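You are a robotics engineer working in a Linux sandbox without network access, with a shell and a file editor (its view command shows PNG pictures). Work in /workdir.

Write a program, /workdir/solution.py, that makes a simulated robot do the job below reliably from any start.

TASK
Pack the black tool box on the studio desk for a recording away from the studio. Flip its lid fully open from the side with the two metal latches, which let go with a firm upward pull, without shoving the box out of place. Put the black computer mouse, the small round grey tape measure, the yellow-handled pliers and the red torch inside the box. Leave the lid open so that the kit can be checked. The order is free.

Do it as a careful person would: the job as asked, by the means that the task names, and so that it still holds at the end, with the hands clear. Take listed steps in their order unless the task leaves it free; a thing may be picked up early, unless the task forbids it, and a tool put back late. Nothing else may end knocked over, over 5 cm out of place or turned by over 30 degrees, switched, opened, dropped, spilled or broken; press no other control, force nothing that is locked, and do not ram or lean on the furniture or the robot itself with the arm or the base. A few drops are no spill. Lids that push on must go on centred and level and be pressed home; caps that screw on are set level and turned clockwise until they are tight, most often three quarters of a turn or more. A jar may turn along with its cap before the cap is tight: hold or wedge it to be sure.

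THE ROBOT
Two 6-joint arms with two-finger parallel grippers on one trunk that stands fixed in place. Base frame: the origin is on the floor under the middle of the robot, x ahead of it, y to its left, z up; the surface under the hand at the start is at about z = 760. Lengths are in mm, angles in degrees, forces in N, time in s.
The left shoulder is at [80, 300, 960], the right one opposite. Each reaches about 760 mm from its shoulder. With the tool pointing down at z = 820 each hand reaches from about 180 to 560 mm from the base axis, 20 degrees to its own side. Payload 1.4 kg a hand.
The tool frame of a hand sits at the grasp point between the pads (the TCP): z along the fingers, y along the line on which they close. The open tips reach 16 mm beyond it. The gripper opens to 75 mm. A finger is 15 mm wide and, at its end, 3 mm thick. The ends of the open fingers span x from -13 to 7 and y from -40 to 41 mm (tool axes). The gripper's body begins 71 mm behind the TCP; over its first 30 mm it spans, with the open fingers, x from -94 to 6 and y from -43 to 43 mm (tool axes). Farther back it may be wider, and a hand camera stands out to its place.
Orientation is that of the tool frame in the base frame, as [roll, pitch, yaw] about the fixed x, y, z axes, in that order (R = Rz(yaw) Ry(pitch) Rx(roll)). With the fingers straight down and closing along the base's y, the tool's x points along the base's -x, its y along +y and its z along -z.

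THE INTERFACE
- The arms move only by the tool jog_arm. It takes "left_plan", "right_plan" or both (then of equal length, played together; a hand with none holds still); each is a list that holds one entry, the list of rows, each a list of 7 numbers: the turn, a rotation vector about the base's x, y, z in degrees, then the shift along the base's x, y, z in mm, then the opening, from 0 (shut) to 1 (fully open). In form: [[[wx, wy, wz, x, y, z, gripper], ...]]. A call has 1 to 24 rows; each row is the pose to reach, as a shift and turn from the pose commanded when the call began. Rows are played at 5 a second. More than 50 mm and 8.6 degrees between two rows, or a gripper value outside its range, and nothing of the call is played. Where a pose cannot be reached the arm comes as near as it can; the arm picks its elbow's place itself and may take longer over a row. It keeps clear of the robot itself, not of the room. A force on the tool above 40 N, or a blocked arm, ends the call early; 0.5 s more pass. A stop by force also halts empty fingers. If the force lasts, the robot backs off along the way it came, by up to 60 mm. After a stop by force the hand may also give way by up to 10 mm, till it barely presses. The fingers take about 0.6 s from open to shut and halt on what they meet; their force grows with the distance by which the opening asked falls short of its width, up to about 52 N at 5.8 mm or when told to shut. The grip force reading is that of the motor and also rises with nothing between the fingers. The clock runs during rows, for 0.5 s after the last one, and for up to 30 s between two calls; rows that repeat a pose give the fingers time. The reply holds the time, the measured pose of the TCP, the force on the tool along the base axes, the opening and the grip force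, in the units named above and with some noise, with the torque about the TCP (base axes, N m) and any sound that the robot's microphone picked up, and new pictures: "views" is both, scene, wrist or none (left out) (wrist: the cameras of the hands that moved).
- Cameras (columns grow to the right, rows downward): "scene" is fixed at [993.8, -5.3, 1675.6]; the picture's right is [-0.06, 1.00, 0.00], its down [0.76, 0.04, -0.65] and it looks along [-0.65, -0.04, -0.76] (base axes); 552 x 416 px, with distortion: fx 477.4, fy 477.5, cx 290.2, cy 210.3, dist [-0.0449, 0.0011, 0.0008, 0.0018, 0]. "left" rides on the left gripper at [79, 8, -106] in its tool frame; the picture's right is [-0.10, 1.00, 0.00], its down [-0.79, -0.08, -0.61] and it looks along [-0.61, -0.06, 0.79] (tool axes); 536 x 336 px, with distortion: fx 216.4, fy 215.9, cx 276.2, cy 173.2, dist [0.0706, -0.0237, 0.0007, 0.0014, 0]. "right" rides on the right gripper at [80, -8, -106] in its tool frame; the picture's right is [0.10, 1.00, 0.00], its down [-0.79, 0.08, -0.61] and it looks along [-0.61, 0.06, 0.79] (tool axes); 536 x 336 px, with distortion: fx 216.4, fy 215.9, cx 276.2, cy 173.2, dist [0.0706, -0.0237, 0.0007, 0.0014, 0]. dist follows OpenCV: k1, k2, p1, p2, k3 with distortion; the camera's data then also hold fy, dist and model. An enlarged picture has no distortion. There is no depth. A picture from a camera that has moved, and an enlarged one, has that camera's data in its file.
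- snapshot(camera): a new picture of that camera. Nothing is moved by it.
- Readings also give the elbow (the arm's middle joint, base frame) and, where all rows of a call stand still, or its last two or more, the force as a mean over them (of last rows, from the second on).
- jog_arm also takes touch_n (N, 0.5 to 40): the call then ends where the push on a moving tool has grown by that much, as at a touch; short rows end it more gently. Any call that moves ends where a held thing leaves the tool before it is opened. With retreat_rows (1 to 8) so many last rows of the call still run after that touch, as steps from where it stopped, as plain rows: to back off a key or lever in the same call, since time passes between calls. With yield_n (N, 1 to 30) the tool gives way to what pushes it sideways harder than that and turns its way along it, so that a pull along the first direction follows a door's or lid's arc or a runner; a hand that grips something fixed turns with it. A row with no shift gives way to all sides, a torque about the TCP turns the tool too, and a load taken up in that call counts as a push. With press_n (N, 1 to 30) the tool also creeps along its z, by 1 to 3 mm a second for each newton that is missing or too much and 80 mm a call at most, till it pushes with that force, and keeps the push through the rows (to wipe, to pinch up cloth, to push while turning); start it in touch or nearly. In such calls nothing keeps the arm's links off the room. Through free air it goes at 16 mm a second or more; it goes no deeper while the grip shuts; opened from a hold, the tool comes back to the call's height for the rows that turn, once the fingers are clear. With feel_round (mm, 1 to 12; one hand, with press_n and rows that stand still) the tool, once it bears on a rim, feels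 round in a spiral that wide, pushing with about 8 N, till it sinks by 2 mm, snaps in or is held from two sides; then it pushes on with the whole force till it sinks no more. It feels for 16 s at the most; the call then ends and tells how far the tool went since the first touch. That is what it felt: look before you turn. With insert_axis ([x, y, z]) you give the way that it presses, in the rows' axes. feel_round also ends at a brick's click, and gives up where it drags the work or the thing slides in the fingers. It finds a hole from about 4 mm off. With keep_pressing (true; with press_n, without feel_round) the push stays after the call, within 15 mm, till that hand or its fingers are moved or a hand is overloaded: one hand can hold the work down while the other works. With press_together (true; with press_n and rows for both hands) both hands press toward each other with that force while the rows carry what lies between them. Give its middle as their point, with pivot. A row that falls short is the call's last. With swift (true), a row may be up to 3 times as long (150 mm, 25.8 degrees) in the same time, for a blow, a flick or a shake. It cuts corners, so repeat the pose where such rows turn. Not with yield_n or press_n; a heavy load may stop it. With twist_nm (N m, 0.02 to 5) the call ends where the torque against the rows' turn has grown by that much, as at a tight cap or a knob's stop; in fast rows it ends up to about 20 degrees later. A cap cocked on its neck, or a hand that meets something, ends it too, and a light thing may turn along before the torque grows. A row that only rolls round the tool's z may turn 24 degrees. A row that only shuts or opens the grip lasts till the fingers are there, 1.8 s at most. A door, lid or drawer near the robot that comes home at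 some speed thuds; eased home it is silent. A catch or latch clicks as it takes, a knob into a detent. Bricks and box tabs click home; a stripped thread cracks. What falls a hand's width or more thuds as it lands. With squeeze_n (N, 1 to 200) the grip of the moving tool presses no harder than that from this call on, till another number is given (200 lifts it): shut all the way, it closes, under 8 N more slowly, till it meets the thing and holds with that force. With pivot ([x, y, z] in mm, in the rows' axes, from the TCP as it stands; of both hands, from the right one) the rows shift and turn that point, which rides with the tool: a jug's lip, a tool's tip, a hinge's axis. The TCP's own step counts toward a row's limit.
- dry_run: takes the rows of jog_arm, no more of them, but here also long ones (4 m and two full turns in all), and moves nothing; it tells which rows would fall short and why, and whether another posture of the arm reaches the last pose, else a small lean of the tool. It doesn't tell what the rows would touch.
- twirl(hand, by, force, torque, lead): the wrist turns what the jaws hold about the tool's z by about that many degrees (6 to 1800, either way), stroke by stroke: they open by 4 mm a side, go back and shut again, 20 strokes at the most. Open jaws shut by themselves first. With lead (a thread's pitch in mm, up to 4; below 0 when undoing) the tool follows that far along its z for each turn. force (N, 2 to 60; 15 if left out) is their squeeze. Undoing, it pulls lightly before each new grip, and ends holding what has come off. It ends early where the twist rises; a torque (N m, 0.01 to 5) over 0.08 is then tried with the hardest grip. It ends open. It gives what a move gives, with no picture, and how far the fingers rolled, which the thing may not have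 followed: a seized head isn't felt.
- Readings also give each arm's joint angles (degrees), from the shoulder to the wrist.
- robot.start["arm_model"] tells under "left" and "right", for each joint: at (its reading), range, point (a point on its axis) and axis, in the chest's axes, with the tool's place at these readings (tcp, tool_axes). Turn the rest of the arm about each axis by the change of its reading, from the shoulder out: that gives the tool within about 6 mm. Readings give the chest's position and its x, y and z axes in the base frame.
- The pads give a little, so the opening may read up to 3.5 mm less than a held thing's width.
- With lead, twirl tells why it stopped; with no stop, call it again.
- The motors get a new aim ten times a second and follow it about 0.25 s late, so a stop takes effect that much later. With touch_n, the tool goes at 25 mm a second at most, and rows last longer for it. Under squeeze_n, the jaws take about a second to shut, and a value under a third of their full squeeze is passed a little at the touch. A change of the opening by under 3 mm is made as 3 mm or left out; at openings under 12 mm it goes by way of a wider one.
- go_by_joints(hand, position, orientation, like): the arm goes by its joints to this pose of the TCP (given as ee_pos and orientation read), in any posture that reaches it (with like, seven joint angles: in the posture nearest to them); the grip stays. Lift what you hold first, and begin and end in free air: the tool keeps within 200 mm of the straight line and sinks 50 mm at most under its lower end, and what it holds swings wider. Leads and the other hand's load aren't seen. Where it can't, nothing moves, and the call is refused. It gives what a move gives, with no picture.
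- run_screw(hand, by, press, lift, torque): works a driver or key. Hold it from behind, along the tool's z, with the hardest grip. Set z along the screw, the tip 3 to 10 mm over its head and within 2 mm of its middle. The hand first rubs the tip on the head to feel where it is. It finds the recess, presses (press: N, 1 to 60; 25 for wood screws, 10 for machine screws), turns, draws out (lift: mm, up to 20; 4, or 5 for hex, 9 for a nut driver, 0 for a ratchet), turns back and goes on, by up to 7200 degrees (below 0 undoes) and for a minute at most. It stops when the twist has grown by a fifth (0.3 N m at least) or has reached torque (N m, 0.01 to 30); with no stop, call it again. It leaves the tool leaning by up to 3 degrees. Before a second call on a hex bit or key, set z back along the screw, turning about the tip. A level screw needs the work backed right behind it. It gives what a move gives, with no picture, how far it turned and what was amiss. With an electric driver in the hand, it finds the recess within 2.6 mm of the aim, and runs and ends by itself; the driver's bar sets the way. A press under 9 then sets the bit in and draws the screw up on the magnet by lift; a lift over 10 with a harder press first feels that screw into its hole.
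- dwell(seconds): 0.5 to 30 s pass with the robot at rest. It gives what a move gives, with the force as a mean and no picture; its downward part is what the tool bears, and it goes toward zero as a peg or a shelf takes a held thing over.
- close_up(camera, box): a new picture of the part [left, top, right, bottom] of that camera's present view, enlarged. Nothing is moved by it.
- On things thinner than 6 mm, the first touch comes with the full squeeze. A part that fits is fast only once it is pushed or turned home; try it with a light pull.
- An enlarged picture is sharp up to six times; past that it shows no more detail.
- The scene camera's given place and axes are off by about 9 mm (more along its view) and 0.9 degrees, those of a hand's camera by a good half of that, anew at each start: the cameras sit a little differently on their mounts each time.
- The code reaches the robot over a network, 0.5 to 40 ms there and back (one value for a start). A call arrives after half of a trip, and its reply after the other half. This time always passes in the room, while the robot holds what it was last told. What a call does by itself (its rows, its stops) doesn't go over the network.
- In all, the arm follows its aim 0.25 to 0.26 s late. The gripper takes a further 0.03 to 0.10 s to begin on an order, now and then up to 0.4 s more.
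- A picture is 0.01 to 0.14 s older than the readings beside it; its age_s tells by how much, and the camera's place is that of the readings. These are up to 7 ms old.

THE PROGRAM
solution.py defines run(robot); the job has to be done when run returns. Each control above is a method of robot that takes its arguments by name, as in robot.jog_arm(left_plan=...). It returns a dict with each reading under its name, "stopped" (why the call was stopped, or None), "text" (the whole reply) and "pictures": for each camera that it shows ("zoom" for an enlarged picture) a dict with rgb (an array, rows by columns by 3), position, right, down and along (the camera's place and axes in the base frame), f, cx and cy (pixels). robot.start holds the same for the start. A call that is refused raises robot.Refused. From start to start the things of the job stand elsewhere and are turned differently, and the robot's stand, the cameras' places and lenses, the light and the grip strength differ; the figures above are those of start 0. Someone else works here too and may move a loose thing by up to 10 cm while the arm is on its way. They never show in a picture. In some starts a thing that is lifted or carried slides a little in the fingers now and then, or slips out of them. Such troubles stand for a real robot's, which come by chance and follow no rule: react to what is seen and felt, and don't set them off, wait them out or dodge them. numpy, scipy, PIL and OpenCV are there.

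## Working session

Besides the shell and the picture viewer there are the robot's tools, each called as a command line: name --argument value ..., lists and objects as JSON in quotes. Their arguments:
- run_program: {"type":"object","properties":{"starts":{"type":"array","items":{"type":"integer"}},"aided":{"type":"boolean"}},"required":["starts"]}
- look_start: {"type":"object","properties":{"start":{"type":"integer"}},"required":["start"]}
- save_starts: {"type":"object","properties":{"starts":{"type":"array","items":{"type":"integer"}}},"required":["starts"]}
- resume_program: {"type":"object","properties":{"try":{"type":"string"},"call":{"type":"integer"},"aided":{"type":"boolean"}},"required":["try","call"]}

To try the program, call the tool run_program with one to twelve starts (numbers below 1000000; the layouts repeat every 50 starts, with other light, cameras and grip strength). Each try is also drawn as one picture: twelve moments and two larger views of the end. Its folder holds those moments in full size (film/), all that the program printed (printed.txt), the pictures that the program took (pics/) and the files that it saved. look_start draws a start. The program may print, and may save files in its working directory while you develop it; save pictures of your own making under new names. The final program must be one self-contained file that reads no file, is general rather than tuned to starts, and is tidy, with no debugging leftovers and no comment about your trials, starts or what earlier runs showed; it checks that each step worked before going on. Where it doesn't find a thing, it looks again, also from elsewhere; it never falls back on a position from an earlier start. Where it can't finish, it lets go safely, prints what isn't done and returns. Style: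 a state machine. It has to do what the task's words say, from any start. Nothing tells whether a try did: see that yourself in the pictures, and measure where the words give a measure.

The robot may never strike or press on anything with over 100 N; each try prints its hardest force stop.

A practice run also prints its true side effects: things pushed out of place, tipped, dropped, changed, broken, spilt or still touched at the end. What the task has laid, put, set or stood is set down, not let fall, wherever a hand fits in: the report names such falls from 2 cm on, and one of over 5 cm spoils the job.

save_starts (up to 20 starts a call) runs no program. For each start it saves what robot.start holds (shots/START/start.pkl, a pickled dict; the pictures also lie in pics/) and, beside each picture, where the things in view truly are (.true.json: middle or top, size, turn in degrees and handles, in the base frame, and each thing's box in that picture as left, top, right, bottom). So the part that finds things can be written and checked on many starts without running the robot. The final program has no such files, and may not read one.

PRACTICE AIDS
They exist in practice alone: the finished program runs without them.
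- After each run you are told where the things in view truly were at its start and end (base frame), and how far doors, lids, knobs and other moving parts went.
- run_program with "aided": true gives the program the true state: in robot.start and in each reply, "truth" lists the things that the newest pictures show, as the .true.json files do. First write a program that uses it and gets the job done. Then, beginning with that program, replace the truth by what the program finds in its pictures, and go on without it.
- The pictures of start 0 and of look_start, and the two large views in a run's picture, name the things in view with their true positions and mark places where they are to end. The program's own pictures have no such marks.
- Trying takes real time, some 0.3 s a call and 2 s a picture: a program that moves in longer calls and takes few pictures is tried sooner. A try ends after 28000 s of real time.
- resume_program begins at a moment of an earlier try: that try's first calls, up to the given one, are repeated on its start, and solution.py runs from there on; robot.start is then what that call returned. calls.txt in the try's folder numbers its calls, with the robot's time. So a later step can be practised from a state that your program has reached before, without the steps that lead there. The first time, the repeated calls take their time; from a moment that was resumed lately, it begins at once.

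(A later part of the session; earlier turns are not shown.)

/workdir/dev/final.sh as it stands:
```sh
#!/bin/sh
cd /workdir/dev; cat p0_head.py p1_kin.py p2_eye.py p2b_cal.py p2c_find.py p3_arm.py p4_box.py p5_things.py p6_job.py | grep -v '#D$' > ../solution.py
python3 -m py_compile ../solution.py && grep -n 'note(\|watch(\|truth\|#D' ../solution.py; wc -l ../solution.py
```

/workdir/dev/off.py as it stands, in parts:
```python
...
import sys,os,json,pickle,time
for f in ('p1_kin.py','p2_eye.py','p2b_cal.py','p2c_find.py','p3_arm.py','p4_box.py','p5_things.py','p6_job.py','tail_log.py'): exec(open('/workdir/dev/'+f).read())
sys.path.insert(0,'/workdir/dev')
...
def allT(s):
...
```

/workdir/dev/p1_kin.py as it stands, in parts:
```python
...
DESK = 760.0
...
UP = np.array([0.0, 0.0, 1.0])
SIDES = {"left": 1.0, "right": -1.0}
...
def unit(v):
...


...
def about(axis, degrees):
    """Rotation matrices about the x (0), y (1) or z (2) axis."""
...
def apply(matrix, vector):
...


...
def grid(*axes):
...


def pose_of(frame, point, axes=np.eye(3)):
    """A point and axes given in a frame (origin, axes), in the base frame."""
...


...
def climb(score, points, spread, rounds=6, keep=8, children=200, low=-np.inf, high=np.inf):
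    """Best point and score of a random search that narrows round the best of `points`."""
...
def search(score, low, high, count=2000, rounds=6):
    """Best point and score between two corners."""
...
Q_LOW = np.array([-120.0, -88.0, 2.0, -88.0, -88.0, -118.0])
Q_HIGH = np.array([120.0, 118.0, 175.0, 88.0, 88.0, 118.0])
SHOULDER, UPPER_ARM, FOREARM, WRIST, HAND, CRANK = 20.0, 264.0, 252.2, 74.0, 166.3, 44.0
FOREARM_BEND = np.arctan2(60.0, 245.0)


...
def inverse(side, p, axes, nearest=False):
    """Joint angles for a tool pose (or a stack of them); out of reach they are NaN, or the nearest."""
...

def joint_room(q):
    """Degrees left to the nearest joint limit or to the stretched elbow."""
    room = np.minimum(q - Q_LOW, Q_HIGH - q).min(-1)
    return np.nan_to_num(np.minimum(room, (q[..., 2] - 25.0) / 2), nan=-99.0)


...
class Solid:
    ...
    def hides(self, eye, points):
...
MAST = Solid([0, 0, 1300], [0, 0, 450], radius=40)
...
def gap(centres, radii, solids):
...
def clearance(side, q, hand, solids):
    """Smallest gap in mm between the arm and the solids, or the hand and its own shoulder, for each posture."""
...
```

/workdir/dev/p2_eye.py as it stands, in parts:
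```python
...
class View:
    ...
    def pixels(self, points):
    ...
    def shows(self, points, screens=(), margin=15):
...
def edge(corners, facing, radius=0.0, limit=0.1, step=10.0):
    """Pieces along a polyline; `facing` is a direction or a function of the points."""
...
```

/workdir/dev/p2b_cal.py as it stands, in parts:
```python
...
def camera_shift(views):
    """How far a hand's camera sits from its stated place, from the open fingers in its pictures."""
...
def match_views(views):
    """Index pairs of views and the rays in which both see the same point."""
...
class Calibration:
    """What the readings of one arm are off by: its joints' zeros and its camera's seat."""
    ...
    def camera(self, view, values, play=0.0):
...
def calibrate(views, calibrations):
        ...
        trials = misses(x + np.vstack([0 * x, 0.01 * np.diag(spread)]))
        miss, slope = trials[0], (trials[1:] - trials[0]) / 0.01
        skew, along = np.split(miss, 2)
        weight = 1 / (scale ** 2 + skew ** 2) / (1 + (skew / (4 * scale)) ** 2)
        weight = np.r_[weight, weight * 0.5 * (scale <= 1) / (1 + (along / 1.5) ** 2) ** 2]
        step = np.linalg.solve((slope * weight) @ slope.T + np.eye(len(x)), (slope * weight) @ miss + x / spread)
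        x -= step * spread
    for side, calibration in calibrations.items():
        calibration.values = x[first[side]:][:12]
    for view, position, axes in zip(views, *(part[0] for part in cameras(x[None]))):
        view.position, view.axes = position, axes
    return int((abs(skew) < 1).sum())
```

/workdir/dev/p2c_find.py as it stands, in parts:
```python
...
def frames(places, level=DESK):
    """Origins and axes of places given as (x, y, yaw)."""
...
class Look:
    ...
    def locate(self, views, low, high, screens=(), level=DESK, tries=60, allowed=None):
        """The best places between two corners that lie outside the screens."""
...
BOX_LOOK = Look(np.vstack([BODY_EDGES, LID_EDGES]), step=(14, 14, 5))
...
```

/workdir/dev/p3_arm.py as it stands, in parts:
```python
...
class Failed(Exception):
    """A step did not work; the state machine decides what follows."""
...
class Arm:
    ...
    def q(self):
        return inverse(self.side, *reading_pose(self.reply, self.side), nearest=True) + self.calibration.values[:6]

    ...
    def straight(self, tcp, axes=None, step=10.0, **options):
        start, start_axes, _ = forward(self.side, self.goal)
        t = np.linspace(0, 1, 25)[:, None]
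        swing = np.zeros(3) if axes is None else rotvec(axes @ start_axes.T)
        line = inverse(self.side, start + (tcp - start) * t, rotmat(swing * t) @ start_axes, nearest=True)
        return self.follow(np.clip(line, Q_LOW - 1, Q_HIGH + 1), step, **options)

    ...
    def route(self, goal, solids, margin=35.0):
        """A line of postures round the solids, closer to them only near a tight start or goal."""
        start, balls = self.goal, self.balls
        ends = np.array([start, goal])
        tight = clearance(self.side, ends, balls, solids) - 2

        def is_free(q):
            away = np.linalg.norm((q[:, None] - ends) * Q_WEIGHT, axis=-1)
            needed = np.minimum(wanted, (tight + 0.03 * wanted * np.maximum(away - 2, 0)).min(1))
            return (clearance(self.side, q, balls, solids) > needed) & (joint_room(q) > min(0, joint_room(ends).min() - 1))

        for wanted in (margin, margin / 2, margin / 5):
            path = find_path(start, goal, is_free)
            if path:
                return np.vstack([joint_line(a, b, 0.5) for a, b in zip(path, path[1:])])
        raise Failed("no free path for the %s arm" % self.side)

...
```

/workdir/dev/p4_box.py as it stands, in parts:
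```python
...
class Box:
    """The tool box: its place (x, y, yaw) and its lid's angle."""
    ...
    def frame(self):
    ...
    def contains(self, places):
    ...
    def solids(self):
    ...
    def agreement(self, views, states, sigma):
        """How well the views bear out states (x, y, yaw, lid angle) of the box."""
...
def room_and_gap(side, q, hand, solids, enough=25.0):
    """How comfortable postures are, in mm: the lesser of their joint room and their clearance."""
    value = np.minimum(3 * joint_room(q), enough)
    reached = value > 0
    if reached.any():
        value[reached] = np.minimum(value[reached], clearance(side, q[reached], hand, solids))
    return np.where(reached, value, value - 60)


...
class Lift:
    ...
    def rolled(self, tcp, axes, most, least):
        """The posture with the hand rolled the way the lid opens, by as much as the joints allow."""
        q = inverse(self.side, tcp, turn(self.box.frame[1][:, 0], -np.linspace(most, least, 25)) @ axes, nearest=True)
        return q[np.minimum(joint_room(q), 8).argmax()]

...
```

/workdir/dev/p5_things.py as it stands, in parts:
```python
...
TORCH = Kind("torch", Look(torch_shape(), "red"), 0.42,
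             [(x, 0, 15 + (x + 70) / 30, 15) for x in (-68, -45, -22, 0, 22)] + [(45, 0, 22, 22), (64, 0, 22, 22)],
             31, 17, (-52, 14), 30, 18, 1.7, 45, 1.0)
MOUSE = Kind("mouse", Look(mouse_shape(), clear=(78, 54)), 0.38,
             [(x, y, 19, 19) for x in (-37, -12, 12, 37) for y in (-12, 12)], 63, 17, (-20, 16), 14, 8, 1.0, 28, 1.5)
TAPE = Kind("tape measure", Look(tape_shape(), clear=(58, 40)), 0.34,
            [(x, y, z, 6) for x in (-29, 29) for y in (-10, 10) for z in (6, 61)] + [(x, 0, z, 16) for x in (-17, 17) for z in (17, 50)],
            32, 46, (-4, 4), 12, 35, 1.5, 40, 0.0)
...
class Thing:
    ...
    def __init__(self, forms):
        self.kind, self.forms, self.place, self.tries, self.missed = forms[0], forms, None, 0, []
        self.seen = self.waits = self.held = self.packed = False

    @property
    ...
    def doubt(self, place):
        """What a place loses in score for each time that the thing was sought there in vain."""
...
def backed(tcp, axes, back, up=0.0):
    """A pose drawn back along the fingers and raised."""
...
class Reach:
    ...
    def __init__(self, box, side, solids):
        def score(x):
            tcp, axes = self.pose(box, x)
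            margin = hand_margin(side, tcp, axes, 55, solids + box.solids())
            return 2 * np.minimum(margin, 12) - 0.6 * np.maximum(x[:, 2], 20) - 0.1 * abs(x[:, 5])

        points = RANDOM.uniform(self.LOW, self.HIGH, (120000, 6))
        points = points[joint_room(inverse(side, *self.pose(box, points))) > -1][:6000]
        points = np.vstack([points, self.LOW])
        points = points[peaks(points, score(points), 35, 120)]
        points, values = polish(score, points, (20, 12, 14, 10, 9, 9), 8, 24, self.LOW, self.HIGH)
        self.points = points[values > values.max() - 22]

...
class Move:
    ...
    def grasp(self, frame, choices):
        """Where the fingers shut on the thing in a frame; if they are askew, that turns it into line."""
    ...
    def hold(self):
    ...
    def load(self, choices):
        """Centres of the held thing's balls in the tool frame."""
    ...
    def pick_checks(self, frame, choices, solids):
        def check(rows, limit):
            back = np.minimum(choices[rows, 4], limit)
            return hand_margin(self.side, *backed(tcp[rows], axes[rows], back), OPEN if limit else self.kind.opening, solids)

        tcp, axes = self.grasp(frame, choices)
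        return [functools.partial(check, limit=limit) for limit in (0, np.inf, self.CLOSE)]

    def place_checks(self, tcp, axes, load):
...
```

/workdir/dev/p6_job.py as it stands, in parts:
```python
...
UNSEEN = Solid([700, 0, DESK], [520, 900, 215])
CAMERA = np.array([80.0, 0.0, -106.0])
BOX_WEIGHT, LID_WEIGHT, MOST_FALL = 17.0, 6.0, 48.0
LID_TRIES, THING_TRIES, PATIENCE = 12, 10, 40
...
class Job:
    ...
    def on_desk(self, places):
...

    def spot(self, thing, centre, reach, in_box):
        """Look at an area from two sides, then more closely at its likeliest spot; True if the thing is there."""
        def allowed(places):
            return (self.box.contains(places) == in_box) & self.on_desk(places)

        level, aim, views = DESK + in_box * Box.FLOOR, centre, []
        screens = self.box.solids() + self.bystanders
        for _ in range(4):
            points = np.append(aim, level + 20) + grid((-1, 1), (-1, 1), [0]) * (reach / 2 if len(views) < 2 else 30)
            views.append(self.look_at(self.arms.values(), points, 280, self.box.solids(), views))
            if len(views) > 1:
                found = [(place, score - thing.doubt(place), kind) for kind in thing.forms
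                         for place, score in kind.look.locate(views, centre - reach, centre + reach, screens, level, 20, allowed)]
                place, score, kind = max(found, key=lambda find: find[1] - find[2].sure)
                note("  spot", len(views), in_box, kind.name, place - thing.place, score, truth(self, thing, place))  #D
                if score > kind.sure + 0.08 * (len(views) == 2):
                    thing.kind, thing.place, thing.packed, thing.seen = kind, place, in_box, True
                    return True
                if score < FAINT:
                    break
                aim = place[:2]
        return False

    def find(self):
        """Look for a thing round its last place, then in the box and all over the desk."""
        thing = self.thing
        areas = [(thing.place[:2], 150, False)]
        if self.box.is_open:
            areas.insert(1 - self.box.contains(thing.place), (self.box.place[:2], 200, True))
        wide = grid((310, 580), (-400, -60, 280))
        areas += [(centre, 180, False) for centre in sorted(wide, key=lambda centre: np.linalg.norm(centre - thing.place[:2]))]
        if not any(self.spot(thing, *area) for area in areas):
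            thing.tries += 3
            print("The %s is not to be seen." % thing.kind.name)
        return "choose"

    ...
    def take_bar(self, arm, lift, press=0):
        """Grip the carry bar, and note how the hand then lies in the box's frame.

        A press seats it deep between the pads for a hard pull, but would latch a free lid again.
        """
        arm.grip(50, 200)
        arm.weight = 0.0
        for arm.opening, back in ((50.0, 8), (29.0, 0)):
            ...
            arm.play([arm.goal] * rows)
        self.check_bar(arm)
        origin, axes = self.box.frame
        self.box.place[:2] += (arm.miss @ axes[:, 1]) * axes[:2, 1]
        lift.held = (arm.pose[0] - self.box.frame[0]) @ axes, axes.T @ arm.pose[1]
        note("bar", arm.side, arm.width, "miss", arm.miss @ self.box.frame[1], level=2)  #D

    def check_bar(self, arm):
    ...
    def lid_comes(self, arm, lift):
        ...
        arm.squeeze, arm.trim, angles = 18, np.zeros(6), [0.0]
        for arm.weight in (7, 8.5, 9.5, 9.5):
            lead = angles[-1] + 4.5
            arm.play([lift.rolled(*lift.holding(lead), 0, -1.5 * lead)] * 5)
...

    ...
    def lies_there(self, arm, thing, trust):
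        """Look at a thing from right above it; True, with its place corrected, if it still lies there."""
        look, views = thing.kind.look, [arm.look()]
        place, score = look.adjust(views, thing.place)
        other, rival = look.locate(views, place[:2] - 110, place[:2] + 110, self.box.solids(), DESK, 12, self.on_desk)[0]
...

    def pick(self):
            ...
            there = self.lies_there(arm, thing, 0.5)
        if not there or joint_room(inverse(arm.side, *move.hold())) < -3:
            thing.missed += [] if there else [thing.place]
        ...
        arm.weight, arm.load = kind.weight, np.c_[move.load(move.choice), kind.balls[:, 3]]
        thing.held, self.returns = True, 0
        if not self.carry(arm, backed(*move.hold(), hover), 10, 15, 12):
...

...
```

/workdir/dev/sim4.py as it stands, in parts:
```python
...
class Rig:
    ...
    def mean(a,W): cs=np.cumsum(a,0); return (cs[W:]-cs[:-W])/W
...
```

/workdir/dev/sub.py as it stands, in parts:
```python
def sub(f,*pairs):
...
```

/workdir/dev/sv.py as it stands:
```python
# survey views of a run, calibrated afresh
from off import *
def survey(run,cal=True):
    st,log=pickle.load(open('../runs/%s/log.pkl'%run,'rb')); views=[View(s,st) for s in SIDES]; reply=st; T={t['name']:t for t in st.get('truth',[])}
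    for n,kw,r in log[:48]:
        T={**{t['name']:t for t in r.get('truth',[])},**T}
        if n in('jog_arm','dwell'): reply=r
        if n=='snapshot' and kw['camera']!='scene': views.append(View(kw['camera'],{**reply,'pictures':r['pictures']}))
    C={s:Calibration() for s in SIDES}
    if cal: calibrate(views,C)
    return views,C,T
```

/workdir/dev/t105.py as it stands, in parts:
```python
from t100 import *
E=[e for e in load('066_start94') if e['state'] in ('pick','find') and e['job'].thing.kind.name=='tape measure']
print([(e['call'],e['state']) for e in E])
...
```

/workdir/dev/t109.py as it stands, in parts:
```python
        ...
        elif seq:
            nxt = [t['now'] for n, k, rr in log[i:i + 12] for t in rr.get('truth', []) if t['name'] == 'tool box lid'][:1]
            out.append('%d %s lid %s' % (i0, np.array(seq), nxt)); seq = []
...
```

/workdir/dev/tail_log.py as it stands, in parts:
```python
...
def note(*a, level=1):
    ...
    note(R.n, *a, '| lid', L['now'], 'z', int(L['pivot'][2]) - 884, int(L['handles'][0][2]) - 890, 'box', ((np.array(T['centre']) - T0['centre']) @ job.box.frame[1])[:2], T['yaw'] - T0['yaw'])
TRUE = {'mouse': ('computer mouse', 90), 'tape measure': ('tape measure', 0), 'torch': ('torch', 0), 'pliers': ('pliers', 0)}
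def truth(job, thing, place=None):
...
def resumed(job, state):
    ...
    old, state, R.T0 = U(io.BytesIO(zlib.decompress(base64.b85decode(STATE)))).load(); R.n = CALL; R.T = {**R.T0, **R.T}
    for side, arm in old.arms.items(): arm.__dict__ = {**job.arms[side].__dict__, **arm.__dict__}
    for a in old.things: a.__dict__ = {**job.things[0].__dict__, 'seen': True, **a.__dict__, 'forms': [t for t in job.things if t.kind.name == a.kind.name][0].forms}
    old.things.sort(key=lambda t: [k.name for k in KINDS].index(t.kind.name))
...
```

```bash
cd /workdir/dev; cp p6_job.py p6_old6.bak; cp p5_things.py p5_old3.bak; cat > /tmp/e.py <<'E'
from sub import sub
sub('p1_kin.py',
'''Q_HIGH = np.array([120.0, 118.0, 175.0, 88.0, 88.0, 118.0])
''','''Q_HIGH = np.array([120.0, 118.0, 175.0, 88.0, 88.0, 118.0])
ZEROS = {side: np.zeros(6) for side in SIDES}  # true angles less readings, once calibrated
CAMERA = np.array([80.0, 0.0, -106.0])
''',
'''def joint_room(q):
    """Degrees left to the nearest joint limit or to the stretched elbow."""
    room = np.minimum(q - Q_LOW, Q_HIGH - q).min(-1)
''','''def joint_room(side, q):
    """Degrees left to the nearest joint limit or to the stretched elbow."""
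    q = q - ZEROS[side]
    room = np.minimum(q - Q_LOW, Q_HIGH - q).min(-1)
''')
sub('p2b_cal.py','''        calibration.values = x[first[side]:][:12]
''','''        calibration.values = x[first[side]:][:12]
        ZEROS[side] = calibration.values[:6]
''')
s=open('p3_arm.py').read().replace('self.calibration.values[:6]','ZEROS[self.side]'); open('p3_arm.py','w').write(s)
sub('p3_arm.py',
'np.clip(line, Q_LOW - 1, Q_HIGH + 1)','np.clip(line, Q_LOW + ZEROS[self.side] - 1, Q_HIGH + ZEROS[self.side] + 1)',
'''        tight = clearance(self.side, ends, balls, solids) - 2
''','''        tight, least = clearance(self.side, ends, balls, solids) - 2, min(0, joint_room(self.side, ends).min() - 1)
''',
'(joint_room(q) > min(0, joint_room(ends).min() - 1))','(joint_room(self.side, q) > least)')
sub('p4_box.py','3 * joint_room(q)','3 * joint_room(side, q)','np.minimum(joint_room(q), 8)','np.minimum(joint_room(self.side, q), 8)')
sub('p5_things.py','joint_room(inverse(side,','joint_room(side, inverse(side,',
'''        self.seen = self.waits = self.held = self.packed = False
''','''        self.seen = self.waits = self.held = self.lifted = self.packed = False
''',
'''        tcp, axes = self.grasp(frame, choices)
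        return [functools.partial(check, limit=limit) for limit in (0, np.inf, self.CLOSE)]
''','''        def in_sight(rows):
            eye = pose_of(backed(tcp[rows], axes[rows], choices[rows, 4]), CAMERA)[0]
            return 18 - 9 * np.any([solid.hides(eye, tcp[rows]) for solid in solids if isinstance(solid, Solid)], 0)

        tcp, axes = self.grasp(frame, choices)
        return [functools.partial(check, limit=limit) for limit in (0, np.inf, self.CLOSE)] + [in_sight]
''')
sub('p6_job.py','CAMERA = np.array([80.0, 0.0, -106.0])\n','',
'joint_room(inverse(arm.side, *move.hold()))','joint_room(arm.side, inverse(arm.side, *move.hold()))',
'''    def spot(self, thing, centre, reach, in_box):
        """Look at an area from two sides, then more closely at its likeliest spot; True if the thing is there."""
        def allowed(places):
            return (self.box.contains(places) == in_box) & self.on_desk(places)

        level, aim, views = DESK + in_box * Box.FLOOR, centre, []
''','''    def spot(self, thing, centre, reach, in_box, wary=True):
        """Look at an area from two sides, then more closely at its likeliest spot; True if the thing is there."""
        def allowed(places):
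            free = gap(frames(places, level + 17)[0][:, None], 0, [MAST] + taken) > 6
            return (self.box.contains(places) == in_box) & self.on_desk(places) & (free | (in_box and thing.packed))

        level, aim, views = DESK + in_box * Box.FLOOR, centre, []
        taken = [solid for other in self.things if other.seen and other is not thing for solid in other.solids()]
''',
'score - thing.doubt(place), kind)','score - wary * thing.doubt(place), kind)',
'''        """Look for a thing round its last place, then in the box and all over the desk."""
        thing = self.thing
        areas = [(thing.place[:2], 150, False)]
        if self.box.is_open:
''','''        """Look for a thing round its last place, then in the box and all over the desk, then trust the first place again."""
        thing = self.thing
        areas = [(thing.place[:2], 150, False)]
        if self.box.is_open and thing.lifted:
''',
'''        if not any(self.spot(thing, *area) for area in areas):
''','''        if not any(self.spot(thing, *area) for area in areas + [(*areas[0], False)]):
''',
'''        self.check_bar(arm)
        origin, axes = self.box.frame
''','''        self.check_bar(arm)
        if arm.adrift:
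            raise Failed("the hand was stopped at the carry bar")
        origin, axes = self.box.frame
''',
'''        for arm.weight in (7, 8.5, 9.5, 9.5):
''','''        for arm.weight in (7, 8.5) + (9.5,) * 6:
''',
'''                return True
        return False

    def plan_unlatch''','''                return True
            if len(angles) > 4 and angles[-1] < angles[-3] + 1:
                break
        return False

    def plan_unlatch''',
'''        """Look at a thing from right above it; True, with its place corrected, if it still lies there."""
        look, views = thing.kind.look, [arm.look()]
''','''        """Look at a thing from right above it, and correct its place; False if it is seen not to lie there."""
        look, views = thing.kind.look, [arm.look()]
        if not views[0].shows(thing.frame[0][None] + 20 * UP, self.box.solids())[0]:
            note("  hover hidden")  #D
            return True
''',
'thing.held, self.returns = True, 0','thing.held, thing.lifted, self.returns = True, True, 0')
sub('tail_log.py','''    for side, arm in old.arms.items(): arm.__dict__ = {**job.arms[side].__dict__, **arm.__dict__}
''','''    for side, arm in old.arms.items(): arm.__dict__ = {**job.arms[side].__dict__, **arm.__dict__}; ZEROS[side] = arm.calibration.values[:6]
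''')
E
python3 /tmp/e.py; grep -n "calibration" p3_arm.py p6_job.py; cat t107.py; cat x_dry.py; cat fake.py
```

```text
p3_arm.py:40:    """One arm, moved in true joint angles: the readings plus the calibration."""
p3_arm.py:49:        self.calibration = Calibration()
p3_arm.py:58:        return inverse(self.side, *reading_pose(self.reply, self.side), nearest=True) + self.calibration.values[:6]
p3_arm.py:97:        return forward(self.side, np.clip(q + lead - self.calibration.values[:6], Q_LOW, Q_HIGH))[:2]
p3_arm.py:134:        view.position, view.axes = self.calibration.camera(view, self.calibration.values)
p3_arm.py:171:            self.aim, self.adrift = forward(self.side, self.q + self.lag(goal) - self.calibration.values[:6])[:2], False
p6_job.py:71:        matches = calibrate(self.views, {side: arm.calibration for side, arm in self.arms.items()})
from t45 import *
import t45
_m=mkjob
def mk(n):
    j=_m(n); p=j.things[0]; p.place[:2]-=about(2,p.place[2])[:2,:2]@(0,-9); 
    if n==25: p.place[0]-=4
    return j
t45.mkjob=mk
for n in map(int,sys.argv[1:]): sim(n)

_lc=Job.lid_comes; _n=[0]
def _l(s,a,l):
    _lc(s,a,l); _n[0]+=1; return _n[0]>4
Job.lid_comes=_l
Job.find_box=lambda s: (_ for _ in ()).throw(SystemExit)
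Job.check_bar=lambda s,a: None
import sys,runpy,pickle,json,numpy as np,os,io,contextlib
from scipy.spatial.transform import Rotation as Rot
class Fake:
    class Refused(Exception): pass
    def __init__(s,n):
        s.start=pickle.load(open(f'/workdir/shots/{n}/start.pkl','rb'))
        s.start['truth']=json.load(open(f'/workdir/shots/{n}/pics/000_scene.true.json'))['things']; s.s=dict(s.start); s.pics=s.start["pictures"]
    def __getattr__(s,name):
        def f(**kw):
            s.s=dict(s.s)
            for side in('left','right'):
                if side+'_plan' in kw:
                    w=np.array(kw[side+'_plan'][0][-1])
                    s.s[side+'_ee_pos']=list(np.array(s.s[side+'_ee_pos'])+w[3:6])
                    s.s[side+'_orientation']=list((Rot.from_rotvec(w[:3],degrees=True)*Rot.from_euler('xyz',s.s[side+'_orientation'],degrees=True)).as_euler('xyz',degrees=True))
                    s.s[side+'_gripper_width']=75*w[6]
            s.s["pictures"]=s.pics; return s.s
        return f
if __name__=='__main__':
    g=runpy.run_path('/workdir/solution.py'); os.chdir('/tmp')
    with contextlib.redirect_stdout(io.StringIO()): g['run'](Fake(int(sys.argv[1])))
    print('fake ok')Traceback (most recent call last):
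  File "/tmp/e.py", line 1, in <module>
    from sub import sub
ModuleNotFoundError: No module named 'sub'
```

```bash
cd /workdir/dev; export OMP_NUM_THREADS=1 OPENBLAS_NUM_THREADS=1; PYTHONPATH=. python3 /tmp/e.py; grep -n "calibration" p3_arm.py p6_job.py; cat t45.py; (time python3 t107.py 44 7 > /tmp/a.txt 2>&1 &  python3 t107.py 25 21 > /tmp/b.txt 2>&1; wait); cat /tmp/a.txt /tmp/b.txt | cut -c1-200
```

```text
p3_arm.py:40:    """One arm, moved in true joint angles: the readings plus the calibration."""
p3_arm.py:49:        self.calibration = Calibration()
p3_arm.py:134:        view.position, view.axes = self.calibration.camera(view, self.calibration.values)
p6_job.py:70:        matches = calibrate(self.views, {side: arm.calibration for side, arm in self.arms.items()})
# offline: whole choose logic with the truth, routes included
from off import *
from t42 import margin
import off
off.VERBOSE=0
def sim(n):
    job=mkjob(n); o='%2d %s '%(n,typ(job)); t0=time.time()
    for t in job.things: t.seen=True
    for _ in range(60):
        st=job.choose()
        if st=='find': job.thing.seen=True; continue
        if st=='choose': continue
        if st=='finish': break
        if st=='unlatch':
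            l,b=job.plan_unlatch(); l2,p=job.plan_lid(); o+='[%s %d %d lid%d] '%(type(b).__name__[0],l.value,b.value,l2.value); job.box.angle=105; continue
        th,p=job.thing,job.move; m=margin(p); arm=job.arms[p.side]; r=''
        try:
            job.park(arm.other); arm.opening=OPEN; job.go(arm,inverse(arm.side,*backed(*p.hold(),p.choice[4]),nearest=True))
            arm.opening=th.kind.width; arm.play([arm.goal]); arm.load=np.c_[p.load(p.choice),th.kind.balls[:,3]]; th.held=True
            job.go(arm,inverse(arm.side,*backed(*p.target(p.choice)[:2],*p.WAY_OUT[-1]),nearest=True))
        except Failed as e: r='NOPATH'
        arm.load=np.zeros((0,4)); th.held=False; arm.opening=OPEN
        tcp,ax,fall=p.target(p.choice); g=p.grip(p.choice); O=ax@g[1].T; org=tcp-O@g[0]
        th.place=np.array([*org[:2],np.degrees(np.arctan2(O[1,0],O[0,0]))]); th.packed=isinstance(p,Packing); th.waits=True
        o+='%s%s:%s%d m%d%s%s '%(th.kind.name[:2],"'"*int(th.tries),p.side[0],p.value,m,(' f%d s%d'%(fall,np.degrees(np.arccos(min(O[2,2],1)))) if th.packed else '>'),r)+'| '
        try: job.park(arm)
        except Failed: o+='NOPARK '; arm.play([own(arm.side,PARK)])
    print(o,''.join('MISSING '+t.kind.name for t in job.things if not t.packed),'%.0fs'%(time.time()-t0),flush=True)
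if __name__=='__main__':
    for n in map(int,sys.argv[1:]): sim(n)
44 C [F 17 13 lid15] pl:r23 m18 f0 s1 | to:r22 m17 f3 s38 | mo:r17 m18 f13 s3 | ta:r-9 m4> | ta:r24 m18 f1 s9 |   110s
 7 B [K 17 8 lid14] pl:r-11 m12 f32 s23 | to:r-15 m6 f33 s50 | mo:r-6 m9 f33 s31 | ta:r3 m12 f22 s6 |   85s
25 A [F 14 5 lid13] pl:r-3 m12> | pl:r22 m18 f0 s1 | to:l22 m18 f1 s9 | mo:r17 m17 f14 s24 | ta:l21 m16 f2 s4 |   91s
21 B [K 15 8 lid12] pl:r-39 m4 f46 s36 | to:r-28 m5 f44 s41 | mo:r-19 m5 f37 s50 | ta:r0 m11 f33 s27 |   75s
real	3m15.547s
user	3m13.259s
sys	0m0.843s
```

```bash
cd /workdir/dev; export OMP_NUM_THREADS=1 OPENBLAS_NUM_THREADS=1; cat > t111.py <<'E'
from sv import *
import sys
run=sys.argv[1]
V,C,T=survey(run)
pickle.dump([(v.side,v.position,v.axes) for v in V],open('/tmp/cal_%s.pkl'%run,'wb'))
ims=[]
for i,v in enumerate(V):
    P=np.array([[178,y,z] for y in np.arange(-445,446,20) for z in (795,875)],float)
    ok=v.shows(P,margin=-5)
    if ok.sum()<14: continue
    im=(255*np.sqrt(v.rgb/255.)).astype(np.uint8).copy()
    for p in v.pixels(P[ok]): cv2.circle(im,tuple(np.int32(p)),1,(255,0,0),-1)
    cv2.putText(im,'%d %s'%(i,v.side),(5,15),0,.5,(255,255,0)); ims.append(im)
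print(len(ims)); ims=ims[:9]
while len(ims)%3: ims.append(ims[0]*0)
cv2.imwrite('/workdir/view/chest.png',np.vstack([np.hstack(ims[i:i+3]) for i in range(0,len(ims),3)])[...,::-1])
E
python3 t111.py 066_start94
```

```text
8
```

View /workdir/view/chest.png

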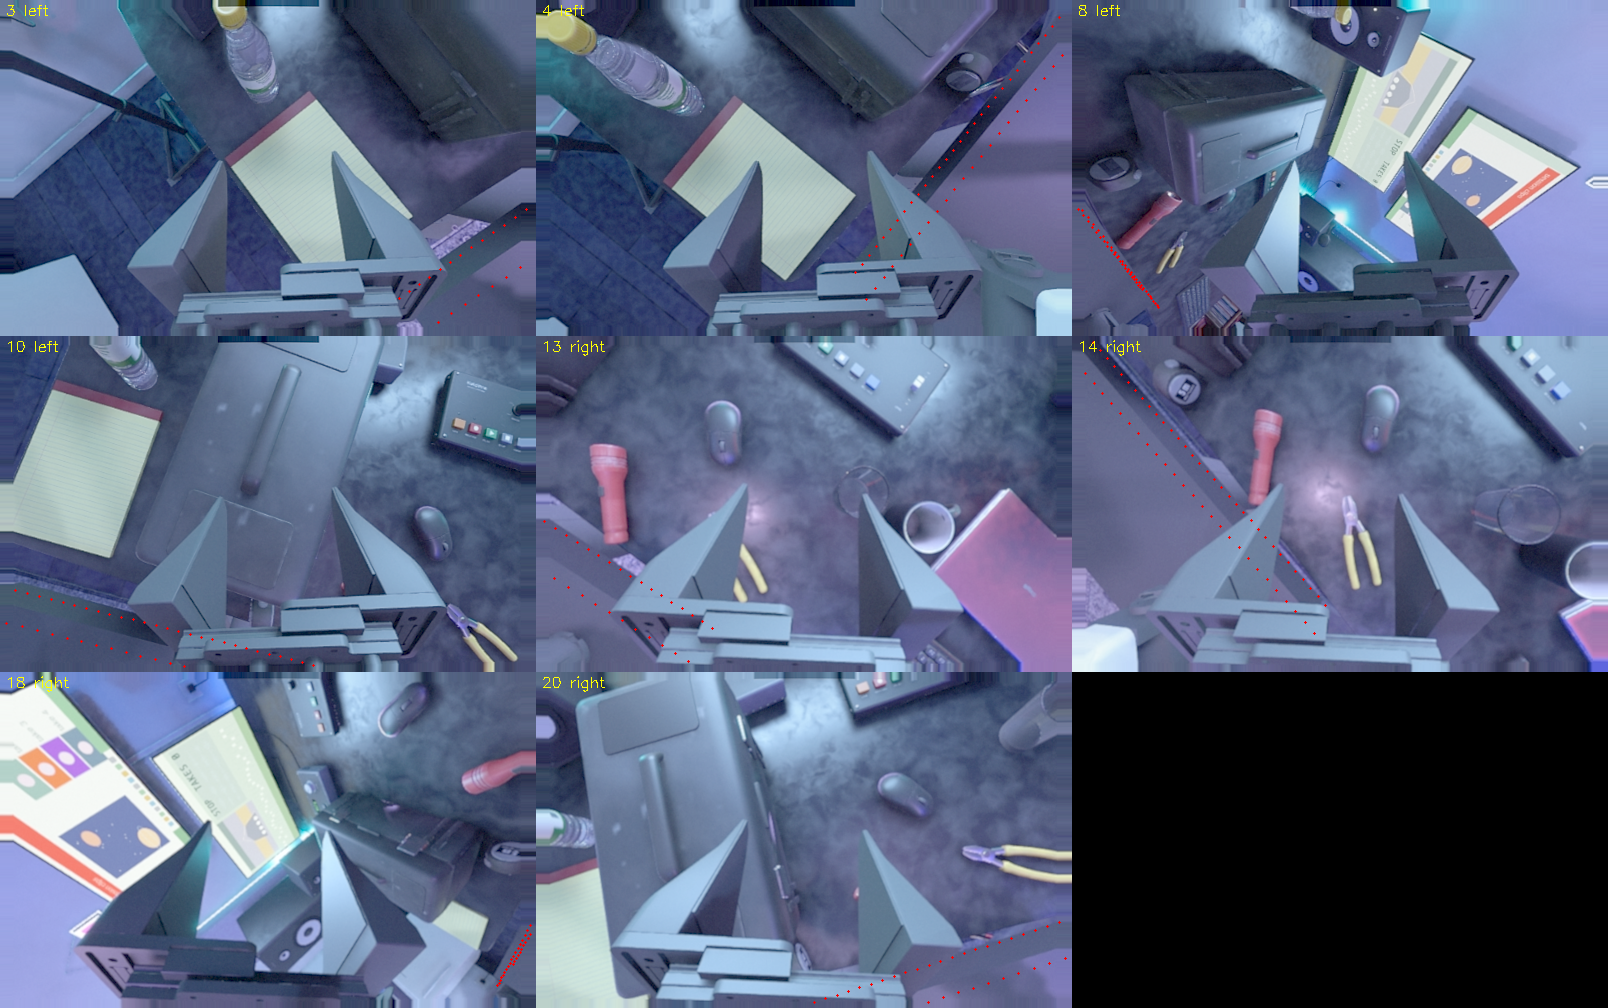

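```bash
cd /workdir/dev; export OMP_NUM_THREADS=1 OPENBLAS_NUM_THREADS=1; cat > t112.py <<'E'
from sv import *
import sys
np.set_printoptions(precision=2, suppress=True, linewidth=200)
for run in sys.argv[1:]:
    V,C,T=survey(run)
    b=T['tool box']; place,score=BOX_LOOK.locate(V,np.array(b['centre'][:2])-30,np.array(b['centre'][:2])+30,tries=3)[0]
    o=[run,'box off',place[:2]-b['centre'][:2]]
    for t,f in (('torch',TORCH),):
        if t in T:
            c=np.array(T[t]['centre'][:2]); o+=[t,c,f.look.locate(V,c-30,c+30,tries=5)[0][0][:2]-c]
    print(*o)
    for name,VV in (('all',V),('left',[v for v in V if v.side=='left']),('right',[v for v in V if v.side=='right'])):
        shape=np.vstack([edge([(0,-400,z),(0,400,z)],UP,limit=-2,step=25) for z in (0,80)])
        X=grid(np.arange(150,215,1.5),[0],np.arange(-3,3.1,.5))
        best=[]
        for z in (785,790,795,800,805):
            s=agreement(shape,'grey',1.2,VV,*frames(X,z),margin=900); best.append((round(float(s.max()),2),z,X[s.argmax()][[0,2]]))
        print('   ',name,*best)
E
(python3 t112.py 066_start94 066_start60 066_start25 > /tmp/a.txt &  python3 t112.py 065_start70 065_start75 065_start89 > /tmp/b.txt; wait); cat /tmp/a.txt /tmp/b.txt | sed 's/array//g'
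```

```text
066_start94 box off [26.15 -6.2 ] torch [ 244. -170.] [22.06 -3.04]
    all (0.48, 785, ([190.5,  -0.5])) (0.48, 790, ([190.5,   0. ])) (0.45, 795, ([186.,  -1.])) (0.38, 800, ([187.5,  -1. ])) (0.35, 805, ([199.5,   0. ]))
    left (0.4, 785, ([187.5,  -1.5])) (0.39, 790, ([189.,  -2.])) (0.36, 795, ([186. ,  -0.5])) (0.32, 800, ([187.5,  -1. ])) (0.3, 805, ([190.5,  -1.5]))
    right (0.42, 785, ([189. ,  -0.5])) (0.43, 790, ([192.,   0.])) (0.42, 795, ([193.5,   0. ])) (0.4, 800, ([196.5,   0. ])) (0.35, 805, ([195. ,   1.5]))
066_start60 box off [-7.61 -0.23] torch [408.  29.] [-10.09  -0.78]
    all (0.41, 785, ([157.5,   0. ])) (0.42, 790, ([150. ,  -0.5])) (0.42, 795, ([157.5,   1. ])) (0.45, 800, ([154.5,  -0.5])) (0.43, 805, ([156.,   0.]))
    left (0.34, 785, ([159.,   0.])) (0.37, 790, ([159. ,  -0.5])) (0.35, 795, ([157.5,   0.5])) (0.39, 800, ([154.5,  -0.5])) (0.37, 805, ([156. ,  -0.5]))
    right (0.39, 785, ([154.5,   0. ])) (0.4, 790, ([150. ,  -0.5])) (0.38, 795, ([151.5,   0. ])) (0.39, 800, ([154.5,  -0.5])) (0.35, 805, ([156.,   0.]))
066_start25 box off [  4.21 -13.69] torch [ 273. -244.] [-4.5  -8.09]
    all (0.4, 785, ([169.5,  -1. ])) (0.42, 790, ([169.5,  -0.5])) (0.42, 795, ([166.5,  -1.5])) (0.41, 800, ([168. ,  -1.5])) (0.38, 805, ([168. ,  -1.5]))
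    left (0.32, 785, ([171. ,  -1.5])) (0.34, 790, ([172.5,  -2. ])) (0.34, 795, ([175.5,  -2.5])) (0.35, 800, ([178.5,  -3. ])) (0.28, 805, ([180.,  -3.]))
    right (0.39, 785, ([169.5,  -1. ])) (0.42, 790, ([169.5,  -0.5])) (0.39, 795, ([171.,   0.])) (0.36, 800, ([168.,  -1.])) (0.35, 805, ([168. ,  -0.5]))
065_start70 box off [ 0.92 12.49] torch [396. -13.] [3.91 6.97]
    all (0.43, 785, ([166.5,   0. ])) (0.43, 790, ([165. ,   0.5])) (0.48, 795, ([166.5,   1. ])) (0.43, 800, ([168.,   1.])) (0.33, 805, ([169.5,   1. ]))
    left (0.36, 785, ([168. ,   0.5])) (0.39, 790, ([165.,   1.])) (0.4, 795, ([166.5,   1. ])) (0.31, 800, ([168.,   1.])) (0.27, 805, ([166.5,  -0.5]))
    right (0.37, 785, ([165.,   0.])) (0.39, 790, ([166.5,   0.5])) (0.42, 795, ([168.,   1.])) (0.41, 800, ([169.5,   1. ])) (0.39, 805, ([171. ,   1.5]))
065_start75 box off [  5.95 -12.86] torch [ 273. -244.] [-4.66 -8.11]
    all (0.42, 785, ([171. ,  -1.5])) (0.42, 790, ([168. ,  -0.5])) (0.42, 795, ([168. ,  -2.5])) (0.41, 800, ([168.,  -2.])) (0.36, 805, ([169.5,  -2.5]))
    left (0.35, 785, ([168.,  -2.])) (0.35, 790, ([172.5,  -2. ])) (0.36, 795, ([174. ,  -2.5])) (0.34, 800, ([175.5,  -3. ])) (0.3, 805, ([178.5,  -3. ]))
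    right (0.35, 785, ([169.5,  -1. ])) (0.37, 790, ([169.5,  -0.5])) (0.37, 795, ([171.,   0.])) (0.36, 800, ([171. ,   0.5])) (0.34, 805, ([169.5,  -1.5]))
065_start89 box off [-4.07  1.66] torch [266. -14.] [-4.86 -0.02]
    all (0.53, 785, ([162.,   0.])) (0.46, 790, ([163.5,   0. ])) (0.49, 795, ([159.,   0.])) (0.51, 800, ([160.5,   0. ])) (0.46, 805, ([160.5,   0.5]))
    left (0.44, 785, ([162.,   0.])) (0.43, 790, ([163.5,  -0.5])) (0.42, 795, ([160.5,   0. ])) (0.47, 800, ([160.5,   0. ])) (0.46, 805, ([162. ,  -0.5]))
    right (0.41, 785, ([162. ,   0.5])) (0.4, 790, ([165.,   1.])) (0.43, 795, ([159.,   0.])) (0.42, 800, ([160.5,   0.5])) (0.4, 805, ([160.5,   0.5]))
```

```bash
cd /workdir/dev; export OMP_NUM_THREADS=1 OPENBLAS_NUM_THREADS=1; cat > t113.py <<'E'
# cache survey views + matches of all runs that have a whole survey
from sv import *
import glob
done=set()
runs=[os.path.basename(d) for d in sorted(glob.glob('../runs/0[3456]*'),reverse=True)]
k=0
for run in runs:
    n=int(run.split('start')[1])
    try: st,log=pickle.load(open('../runs/%s/log.pkl'%run,'rb'))
    except Exception: continue
    if st['t']>0 or n in done: continue
    snaps=[kw['camera'] for nm,kw,r in log[:48] if nm=='snapshot' and kw['camera']!='scene']
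    if len(snaps)<20: continue
    done.add(n); k+=1
    if k%2!=int(sys.argv[1]): continue
    V,C,T=survey(run,False); V=V[:22]
    M=match_views(V); S={s:camera_shift([v for v in V if v.side==s]) for s in SIDES}
    pickle.dump((run,M,S),open('/tmp/m_%d.pkl'%n,'wb')); print(run,len(M[0]),flush=True)
E
(python3 t113.py 0 & python3 t113.py 1; wait)
```

```text
066_start60 1369
066_start94 867
065_start89 1292
066_start25 692
065_start75 668
065_start70 1243
064_start85 1050
064_start72 1250
059_start20 1517
051_start7 639
050_start4 882
051_start10 1291
032_start19 868
038_start34 1264
032_start16 1019
```

```bash
cd /workdir/dev; export OMP_NUM_THREADS=1 OPENBLAS_NUM_THREADS=1; cat > t114.py <<'E'
from sv import *
import glob
np.set_printoptions(precision=0, suppress=True, linewidth=200)
CX,ZS=165.0,(795,875)
CHEST_EDGES = np.vstack([edge([(0, -400, z), (0, 400, z)], UP, limit=-2, step=25) for z in ZS])
def chest_rays(views):
    rows=[]
    for side in SIDES:
        own=[v for v in views if v.side==side]
        def score(x): return agreement(CHEST_EDGES,'grey',1.2,own,x[:,:3],about(2,x[:,3]),margin=900)
        x,val=search(score,(CX-35,0,-8,-3.5),(CX+35,0,8,3.5),1500,5)
        points=pose_of((x[:3],about(2,x[3])),CHEST_EDGES[:,:3])[0]
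        for i,v in enumerate(views):
            if v.side!=side: continue
            px=v.pixels(points); ok=(cv2.remap(v.mask,px[None],None,cv2.INTER_NEAREST)[0]>0)&(np.linalg.norm(points-v.position,axis=1)<450)
            rows+=[(i,z,*unit(p-v.position)@v.axes) for p,z in zip(points[ok],CHEST_EDGES[ok,2])]
    rows=np.array(rows); return rows[:,0].astype(int),rows[:,1],rows[:,2:]
def cal2(views,calibrations,M,W):
    pairs, rays_a, rays_b = M
    first = {side: 12 * i for i, side in enumerate(calibrations)}
    spread = np.r_[np.tile(Calibration.SPREAD, 2), np.tile(Calibration.PLAY, len(views))]
    def cameras(x):
        poses = [calibrations[view.side].camera(view, x[:, first[view.side]:][:, :12], x[:, 24 + 6 * i:][:, :6]) for i, view in enumerate(views)]
        return (np.stack(part, 1) for part in zip(*poses))
    idx,zs,rays=np.zeros(0,int),np.zeros(0),np.zeros((0,3))
    def misses(x):
        position, axes = cameras(x)
        a, b = apply(axes[:, pairs[:, 0]], rays_a), apply(axes[:, pairs[:, 1]], rays_b)
        origin_a, origin_b = position[:, pairs[:, 0]], position[:, pairs[:, 1]]
        base = unit(origin_b - origin_a)
        normal_a, normal_b = np.cross(base, a), np.cross(base, b)
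        skew = (normal_a * b).sum(-1) / np.sqrt((normal_a ** 2 + normal_b ** 2).sum(-1) + 1e-12)
        spot = origin_a + a * ((DESK - origin_a[..., 2]) / np.minimum(a[..., 2], -0.05))[..., None]
        along = (np.cross(b, unit(spot - origin_b)) * unit(normal_b)).sum(-1)
        n=unit(np.cross((0,1,0),np.c_[0*zs+CX,0*zs,zs]-position[:,idx])); off=(n*apply(axes[:,idx],rays)).sum(-1)
        return views[0].focal[0] * np.concatenate([skew, along, off], -1)
    x = np.zeros(len(spread)); N=len(pairs); out=[]
    def setv():
        for side, calibration in calibrations.items(): calibration.values = x[first[side]:][:12].copy()
        for view, position, axes in zip(views, *(part[0] for part in cameras(x[None]))): view.position, view.axes = position, axes
    for stage,scales in enumerate(((15, 8, 4, 2, 1, 0.7, 0.5, 0.5, 0.5, 0.5, 0.5, 0.5),(1,.7,.5,.5,.5,.5),(.7,.5,.5,.5))):
        if stage: idx,zs,rays=chest_rays(views)
        for scale in scales:
            trials = misses(x + np.vstack([0 * x, 0.01 * np.diag(spread)]))
            miss, slope = trials[0], (trials[1:] - trials[0]) / 0.01
            skew, along, off = np.split(miss, [N,2*N])
            weight = 1 / (scale ** 2 + skew ** 2) / (1 + (skew / (4 * scale)) ** 2)
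            weight = np.r_[weight, weight * 0.5 * (scale <= 1) / (1 + (along / 1.5) ** 2) ** 2, 0*off+W]
            step = np.linalg.solve((slope * weight) @ slope.T + np.eye(len(x)), (slope * weight) @ miss + x / spread)
            x -= step * spread
        setv(); yield stage,int((abs(skew)<1).sum()),len(idx),float(np.sqrt((off**2).mean())) if stage else 0,float(((x/spread)**2).sum())
def errors(V,T):
    E=[]
    for name,look,turn in (('tool box',BOX_LOOK,0),('torch',TORCH.look,0),('computer mouse',MOUSE.look,90),('tape measure',TAPE.look,0)):
        p=np.array([*T[name]['centre'][:2],T[name]['yaw']+turn])
        scr=[] if name=='tool box' else Box([*T['tool box']['centre'][:2],T['tool box']['yaw']]).solids()
        pl,sc=climb(lambda x:look.score(V,x,1.2,scr,tidy=0),p+grid(np.arange(-30,31,3),np.arange(-24,25,3),[-2,0,2]),(3,3,1),5)
        pl,sc=climb(lambda x:look.score(V,x,.6,scr,tidy=0),pl[None],(1.5,1.5,.5),4)
        E.append([*(pl-p)[:2],sc])
    return np.array(E)
if __name__=='__main__':
  for f in sorted(glob.glob('/tmp/m_*.pkl'))[int(sys.argv[1])::2]:
    run,M,S=pickle.load(open(f,'rb')); V,C,_=survey(run,False); V=V[:22]; T=allT(int(run.split('start')[1]))
    for s in SIDES: C[s].shift=S[s]
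    for info in cal2(V,C,M,float(sys.argv[2])):
        E=errors(V,T); print(run[4:] if not info[0] else '       ','%d inl %d n %d rms %.1f prior %.0f'%info,*E[:,:2],'sc %.3f'%E[:,2].mean(),'rms %.1f'%np.sqrt((E[:,:2]**2).sum(1).mean()),flush=True)
E
(python3 t114.py 0 0.1 > /tmp/a.txt 2>&1 & python3 t114.py 1 0.1 > /tmp/b.txt 2>&1; wait); cat /tmp/a.txt /tmp/b.txt
```

```text
start10 0 inl 1152 n 0 rms 0.0 prior 46 [-7.  0.] [-10.   1.] [-9.  0.] [-9.  1.] sc 0.649 rms 8.9
        1 inl 1151 n 29 rms 2.7 prior 56 [-4. -2.] [-8. -1.] [-7. -2.] [-6.  1.] sc 0.636 rms 6.5
        2 inl 1152 n 31 rms 3.1 prior 61 [-4. -2.] [-7. -2.] [-7. -2.] [-5.  2.] sc 0.631 rms 6.0
start19 0 inl 735 n 0 rms 0.0 prior 43 [-4. -5.] [-5. -4.] [-6. -4.] [-2. -2.] sc 0.649 rms 6.2
        1 inl 734 n 28 rms 1.5 prior 43 [-4. -6.] [-5. -4.] [-7. -4.] [-1. -2.] sc 0.647 rms 6.4
        2 inl 734 n 28 rms 1.5 prior 43 [-4. -6.] [-6. -4.] [-7. -4.] [-1. -2.] sc 0.647 rms 6.4
start25 0 inl 595 n 0 rms 0.0 prior 44 [  4. -14.] [-5. -8.] [ -4. -12.] [ 5. -4.] sc 0.639 rms 11.2
        1 inl 595 n 30 rms 3.4 prior 62 [ 3. -8.] [-6. -4.] [-4. -6.] [-0.  0.] sc 0.615 rms 6.6
        2 inl 594 n 30 rms 2.8 prior 57 [ 4. -8.] [-6. -4.] [-4. -7.] [0. 0.] sc 0.618 rms 6.7
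start4 0 inl 791 n 0 rms 0.0 prior 50 [  6. -10.] [-1. -5.] [ -4. -11.] [ 3. -4.] sc 0.653 rms 8.9
        1 inl 792 n 32 rms 1.7 prior 51 [ 4. -8.] [-3. -4.] [-5. -9.] [ 1. -3.] sc 0.638 rms 7.4
        2 inl 792 n 31 rms 1.8 prior 53 [ 4. -8.] [-3. -4.] [-5. -8.] [ 1. -2.] sc 0.637 rms 7.0
start7 0 inl 565 n 0 rms 0.0 prior 33 [-2. -6.] [-4. -1.] [-10.  -7.] [ 2. -1.] sc 0.641 rms 7.2
        1 inl 564 n 30 rms 0.9 prior 32 [-2. -7.] [-5. -2.] [-10.  -8.] [ 1. -3.] sc 0.640 rms 7.9
        2 inl 563 n 30 rms 0.8 prior 32 [-2. -7.] [-5. -2.] [-10.  -8.] [ 1. -3.] sc 0.639 rms 8.0
start72 0 inl 1111 n 0 rms 0.0 prior 53 [-0. -4.] [-2. -3.] [-1. -7.] [ 3. -1.] sc 0.661 rms 4.5
        1 inl 1111 n 31 rms 3.2 prior 53 [-0. -2.] [-2. -2.] [-1. -5.] [ 1. -1.] sc 0.664 rms 3.3
        2 inl 1111 n 31 rms 3.4 prior 53 [-1. -2.] [-2. -2.] [-1. -5.] [ 1. -1.] sc 0.664 rms 3.2
start85 0 inl 953 n 0 rms 0.0 prior 53 [-1. -4.] [ 1. -3.] [-4. -6.] [ 2. -4.] sc 0.647 rms 4.8
        1 inl 956 n 32 rms 1.9 prior 53 [-1. -4.] [ 1. -3.] [-4. -6.] [ 2. -4.] sc 0.647 rms 5.0
        2 inl 956 n 31 rms 1.9 prior 53 [-1. -4.] [ 1. -3.] [-4. -6.] [ 2. -4.] sc 0.647 rms 5.0
start94 0 inl 799 n 0 rms 0.0 prior 55 [26. -6.] [22. -3.] [20. -8.] [23. -3.] sc 0.645 rms 23.5
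        1 inl 785 n 32 rms 7.0 prior 120 [17. -1.] [13.  3.] [17.  0.] [11.  6.] sc 0.526 rms 15.1
        2 inl 782 n 25 rms 7.6 prior 96 [18.  0.] [13.  3.] [18. -0.] [12.  5.] sc 0.533 rms 16.0
start16 0 inl 927 n 0 rms 0.0 prior 48 [-2. 14.] [2. 8.] [ 5. 17.] [-2.  8.] sc 0.653 rms 12.9
        1 inl 928 n 29 rms 4.1 prior 49 [-2. 14.] [1. 8.] [ 4. 17.] [-2.  7.] sc 0.654 rms 12.3
        2 inl 928 n 29 rms 4.1 prior 49 [-2. 14.] [1. 8.] [ 4. 17.] [-2.  7.] sc 0.654 rms 12.3
start20 0 inl 1394 n 0 rms 0.0 prior 46 [-0. 13.] [3. 7.] [ 5. 13.] [-2. 10.] sc 0.629 rms 11.4
        1 inl 1394 n 35 rms 1.7 prior 46 [-2. 13.] [1. 8.] [ 3. 14.] [-5. 10.] sc 0.633 rms 12.0
        2 inl 1394 n 35 rms 1.5 prior 45 [-2. 13.] [1. 8.] [ 3. 14.] [-4. 10.] sc 0.632 rms 12.0
start34 0 inl 1136 n 0 rms 0.0 prior 55 [-6. 20.] [ 5. 11.] [16. 19.] [-4. 11.] sc 0.669 rms 18.2
        1 inl 1137 n 33 rms 2.9 prior 58 [-6. 18.] [ 5. 10.] [16. 17.] [-5. 11.] sc 0.668 rms 17.4
        2 inl 1138 n 34 rms 3.1 prior 60 [-5. 18.] [ 5. 10.] [16. 17.] [-5. 11.] sc 0.669 rms 17.2
start60 0 inl 1262 n 0 rms 0.0 prior 64 [-7. -1.] [-10.  -1.] [-9. -1.] [-9. -0.] sc 0.664 rms 8.9
        1 inl 1263 n 27 rms 4.1 prior 84 [-5. -2.] [-7. -2.] [-8. -3.] [-5. -1.] sc 0.652 rms 6.6
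        2 inl 1263 n 27 rms 4.2 prior 84 [-4. -2.] [-7. -2.] [-7. -3.] [-5. -1.] sc 0.653 rms 6.6
start70 0 inl 1108 n 0 rms 0.0 prior 40 [ 1. 12.] [3. 7.] [ 5. 12.] [-1. 10.] sc 0.627 rms 10.8
        1 inl 1108 n 35 rms 1.6 prior 41 [ 1. 11.] [3. 6.] [ 4. 11.] [-1.  9.] sc 0.628 rms 9.9
        2 inl 1108 n 35 rms 1.5 prior 41 [ 1. 12.] [3. 6.] [ 4. 11.] [-1.  9.] sc 0.627 rms 10.3
start75 0 inl 590 n 0 rms 0.0 prior 47 [  6. -13.] [-4. -8.] [ -3. -14.] [ 6. -3.] sc 0.652 rms 11.6
        1 inl 584 n 29 rms 2.9 prior 57 [ 3. -9.] [-7. -5.] [ -4. -10.] [ 0. -0.] sc 0.599 rms 8.1
        2 inl 584 n 22 rms 3.3 prior 53 [  3. -10.] [-6. -6.] [ -3. -10.] [ 1. -1.] sc 0.614 rms 8.7
start89 0 inl 1206 n 0 rms 0.0 prior 70 [-4.  2.] [-5. -0.] [-1.  2.] [-5.  1.] sc 0.683 rms 4.3
        1 inl 1208 n 25 rms 2.1 prior 81 [-3.  1.] [-4. -1.] [-0.  1.] [-3.  0.] sc 0.688 rms 3.1
        2 inl 1207 n 26 rms 2.2 prior 82 [-3.  0.] [-4. -1.] [-0.  1.] [-3.  0.] sc 0.688 rms 2.9
```

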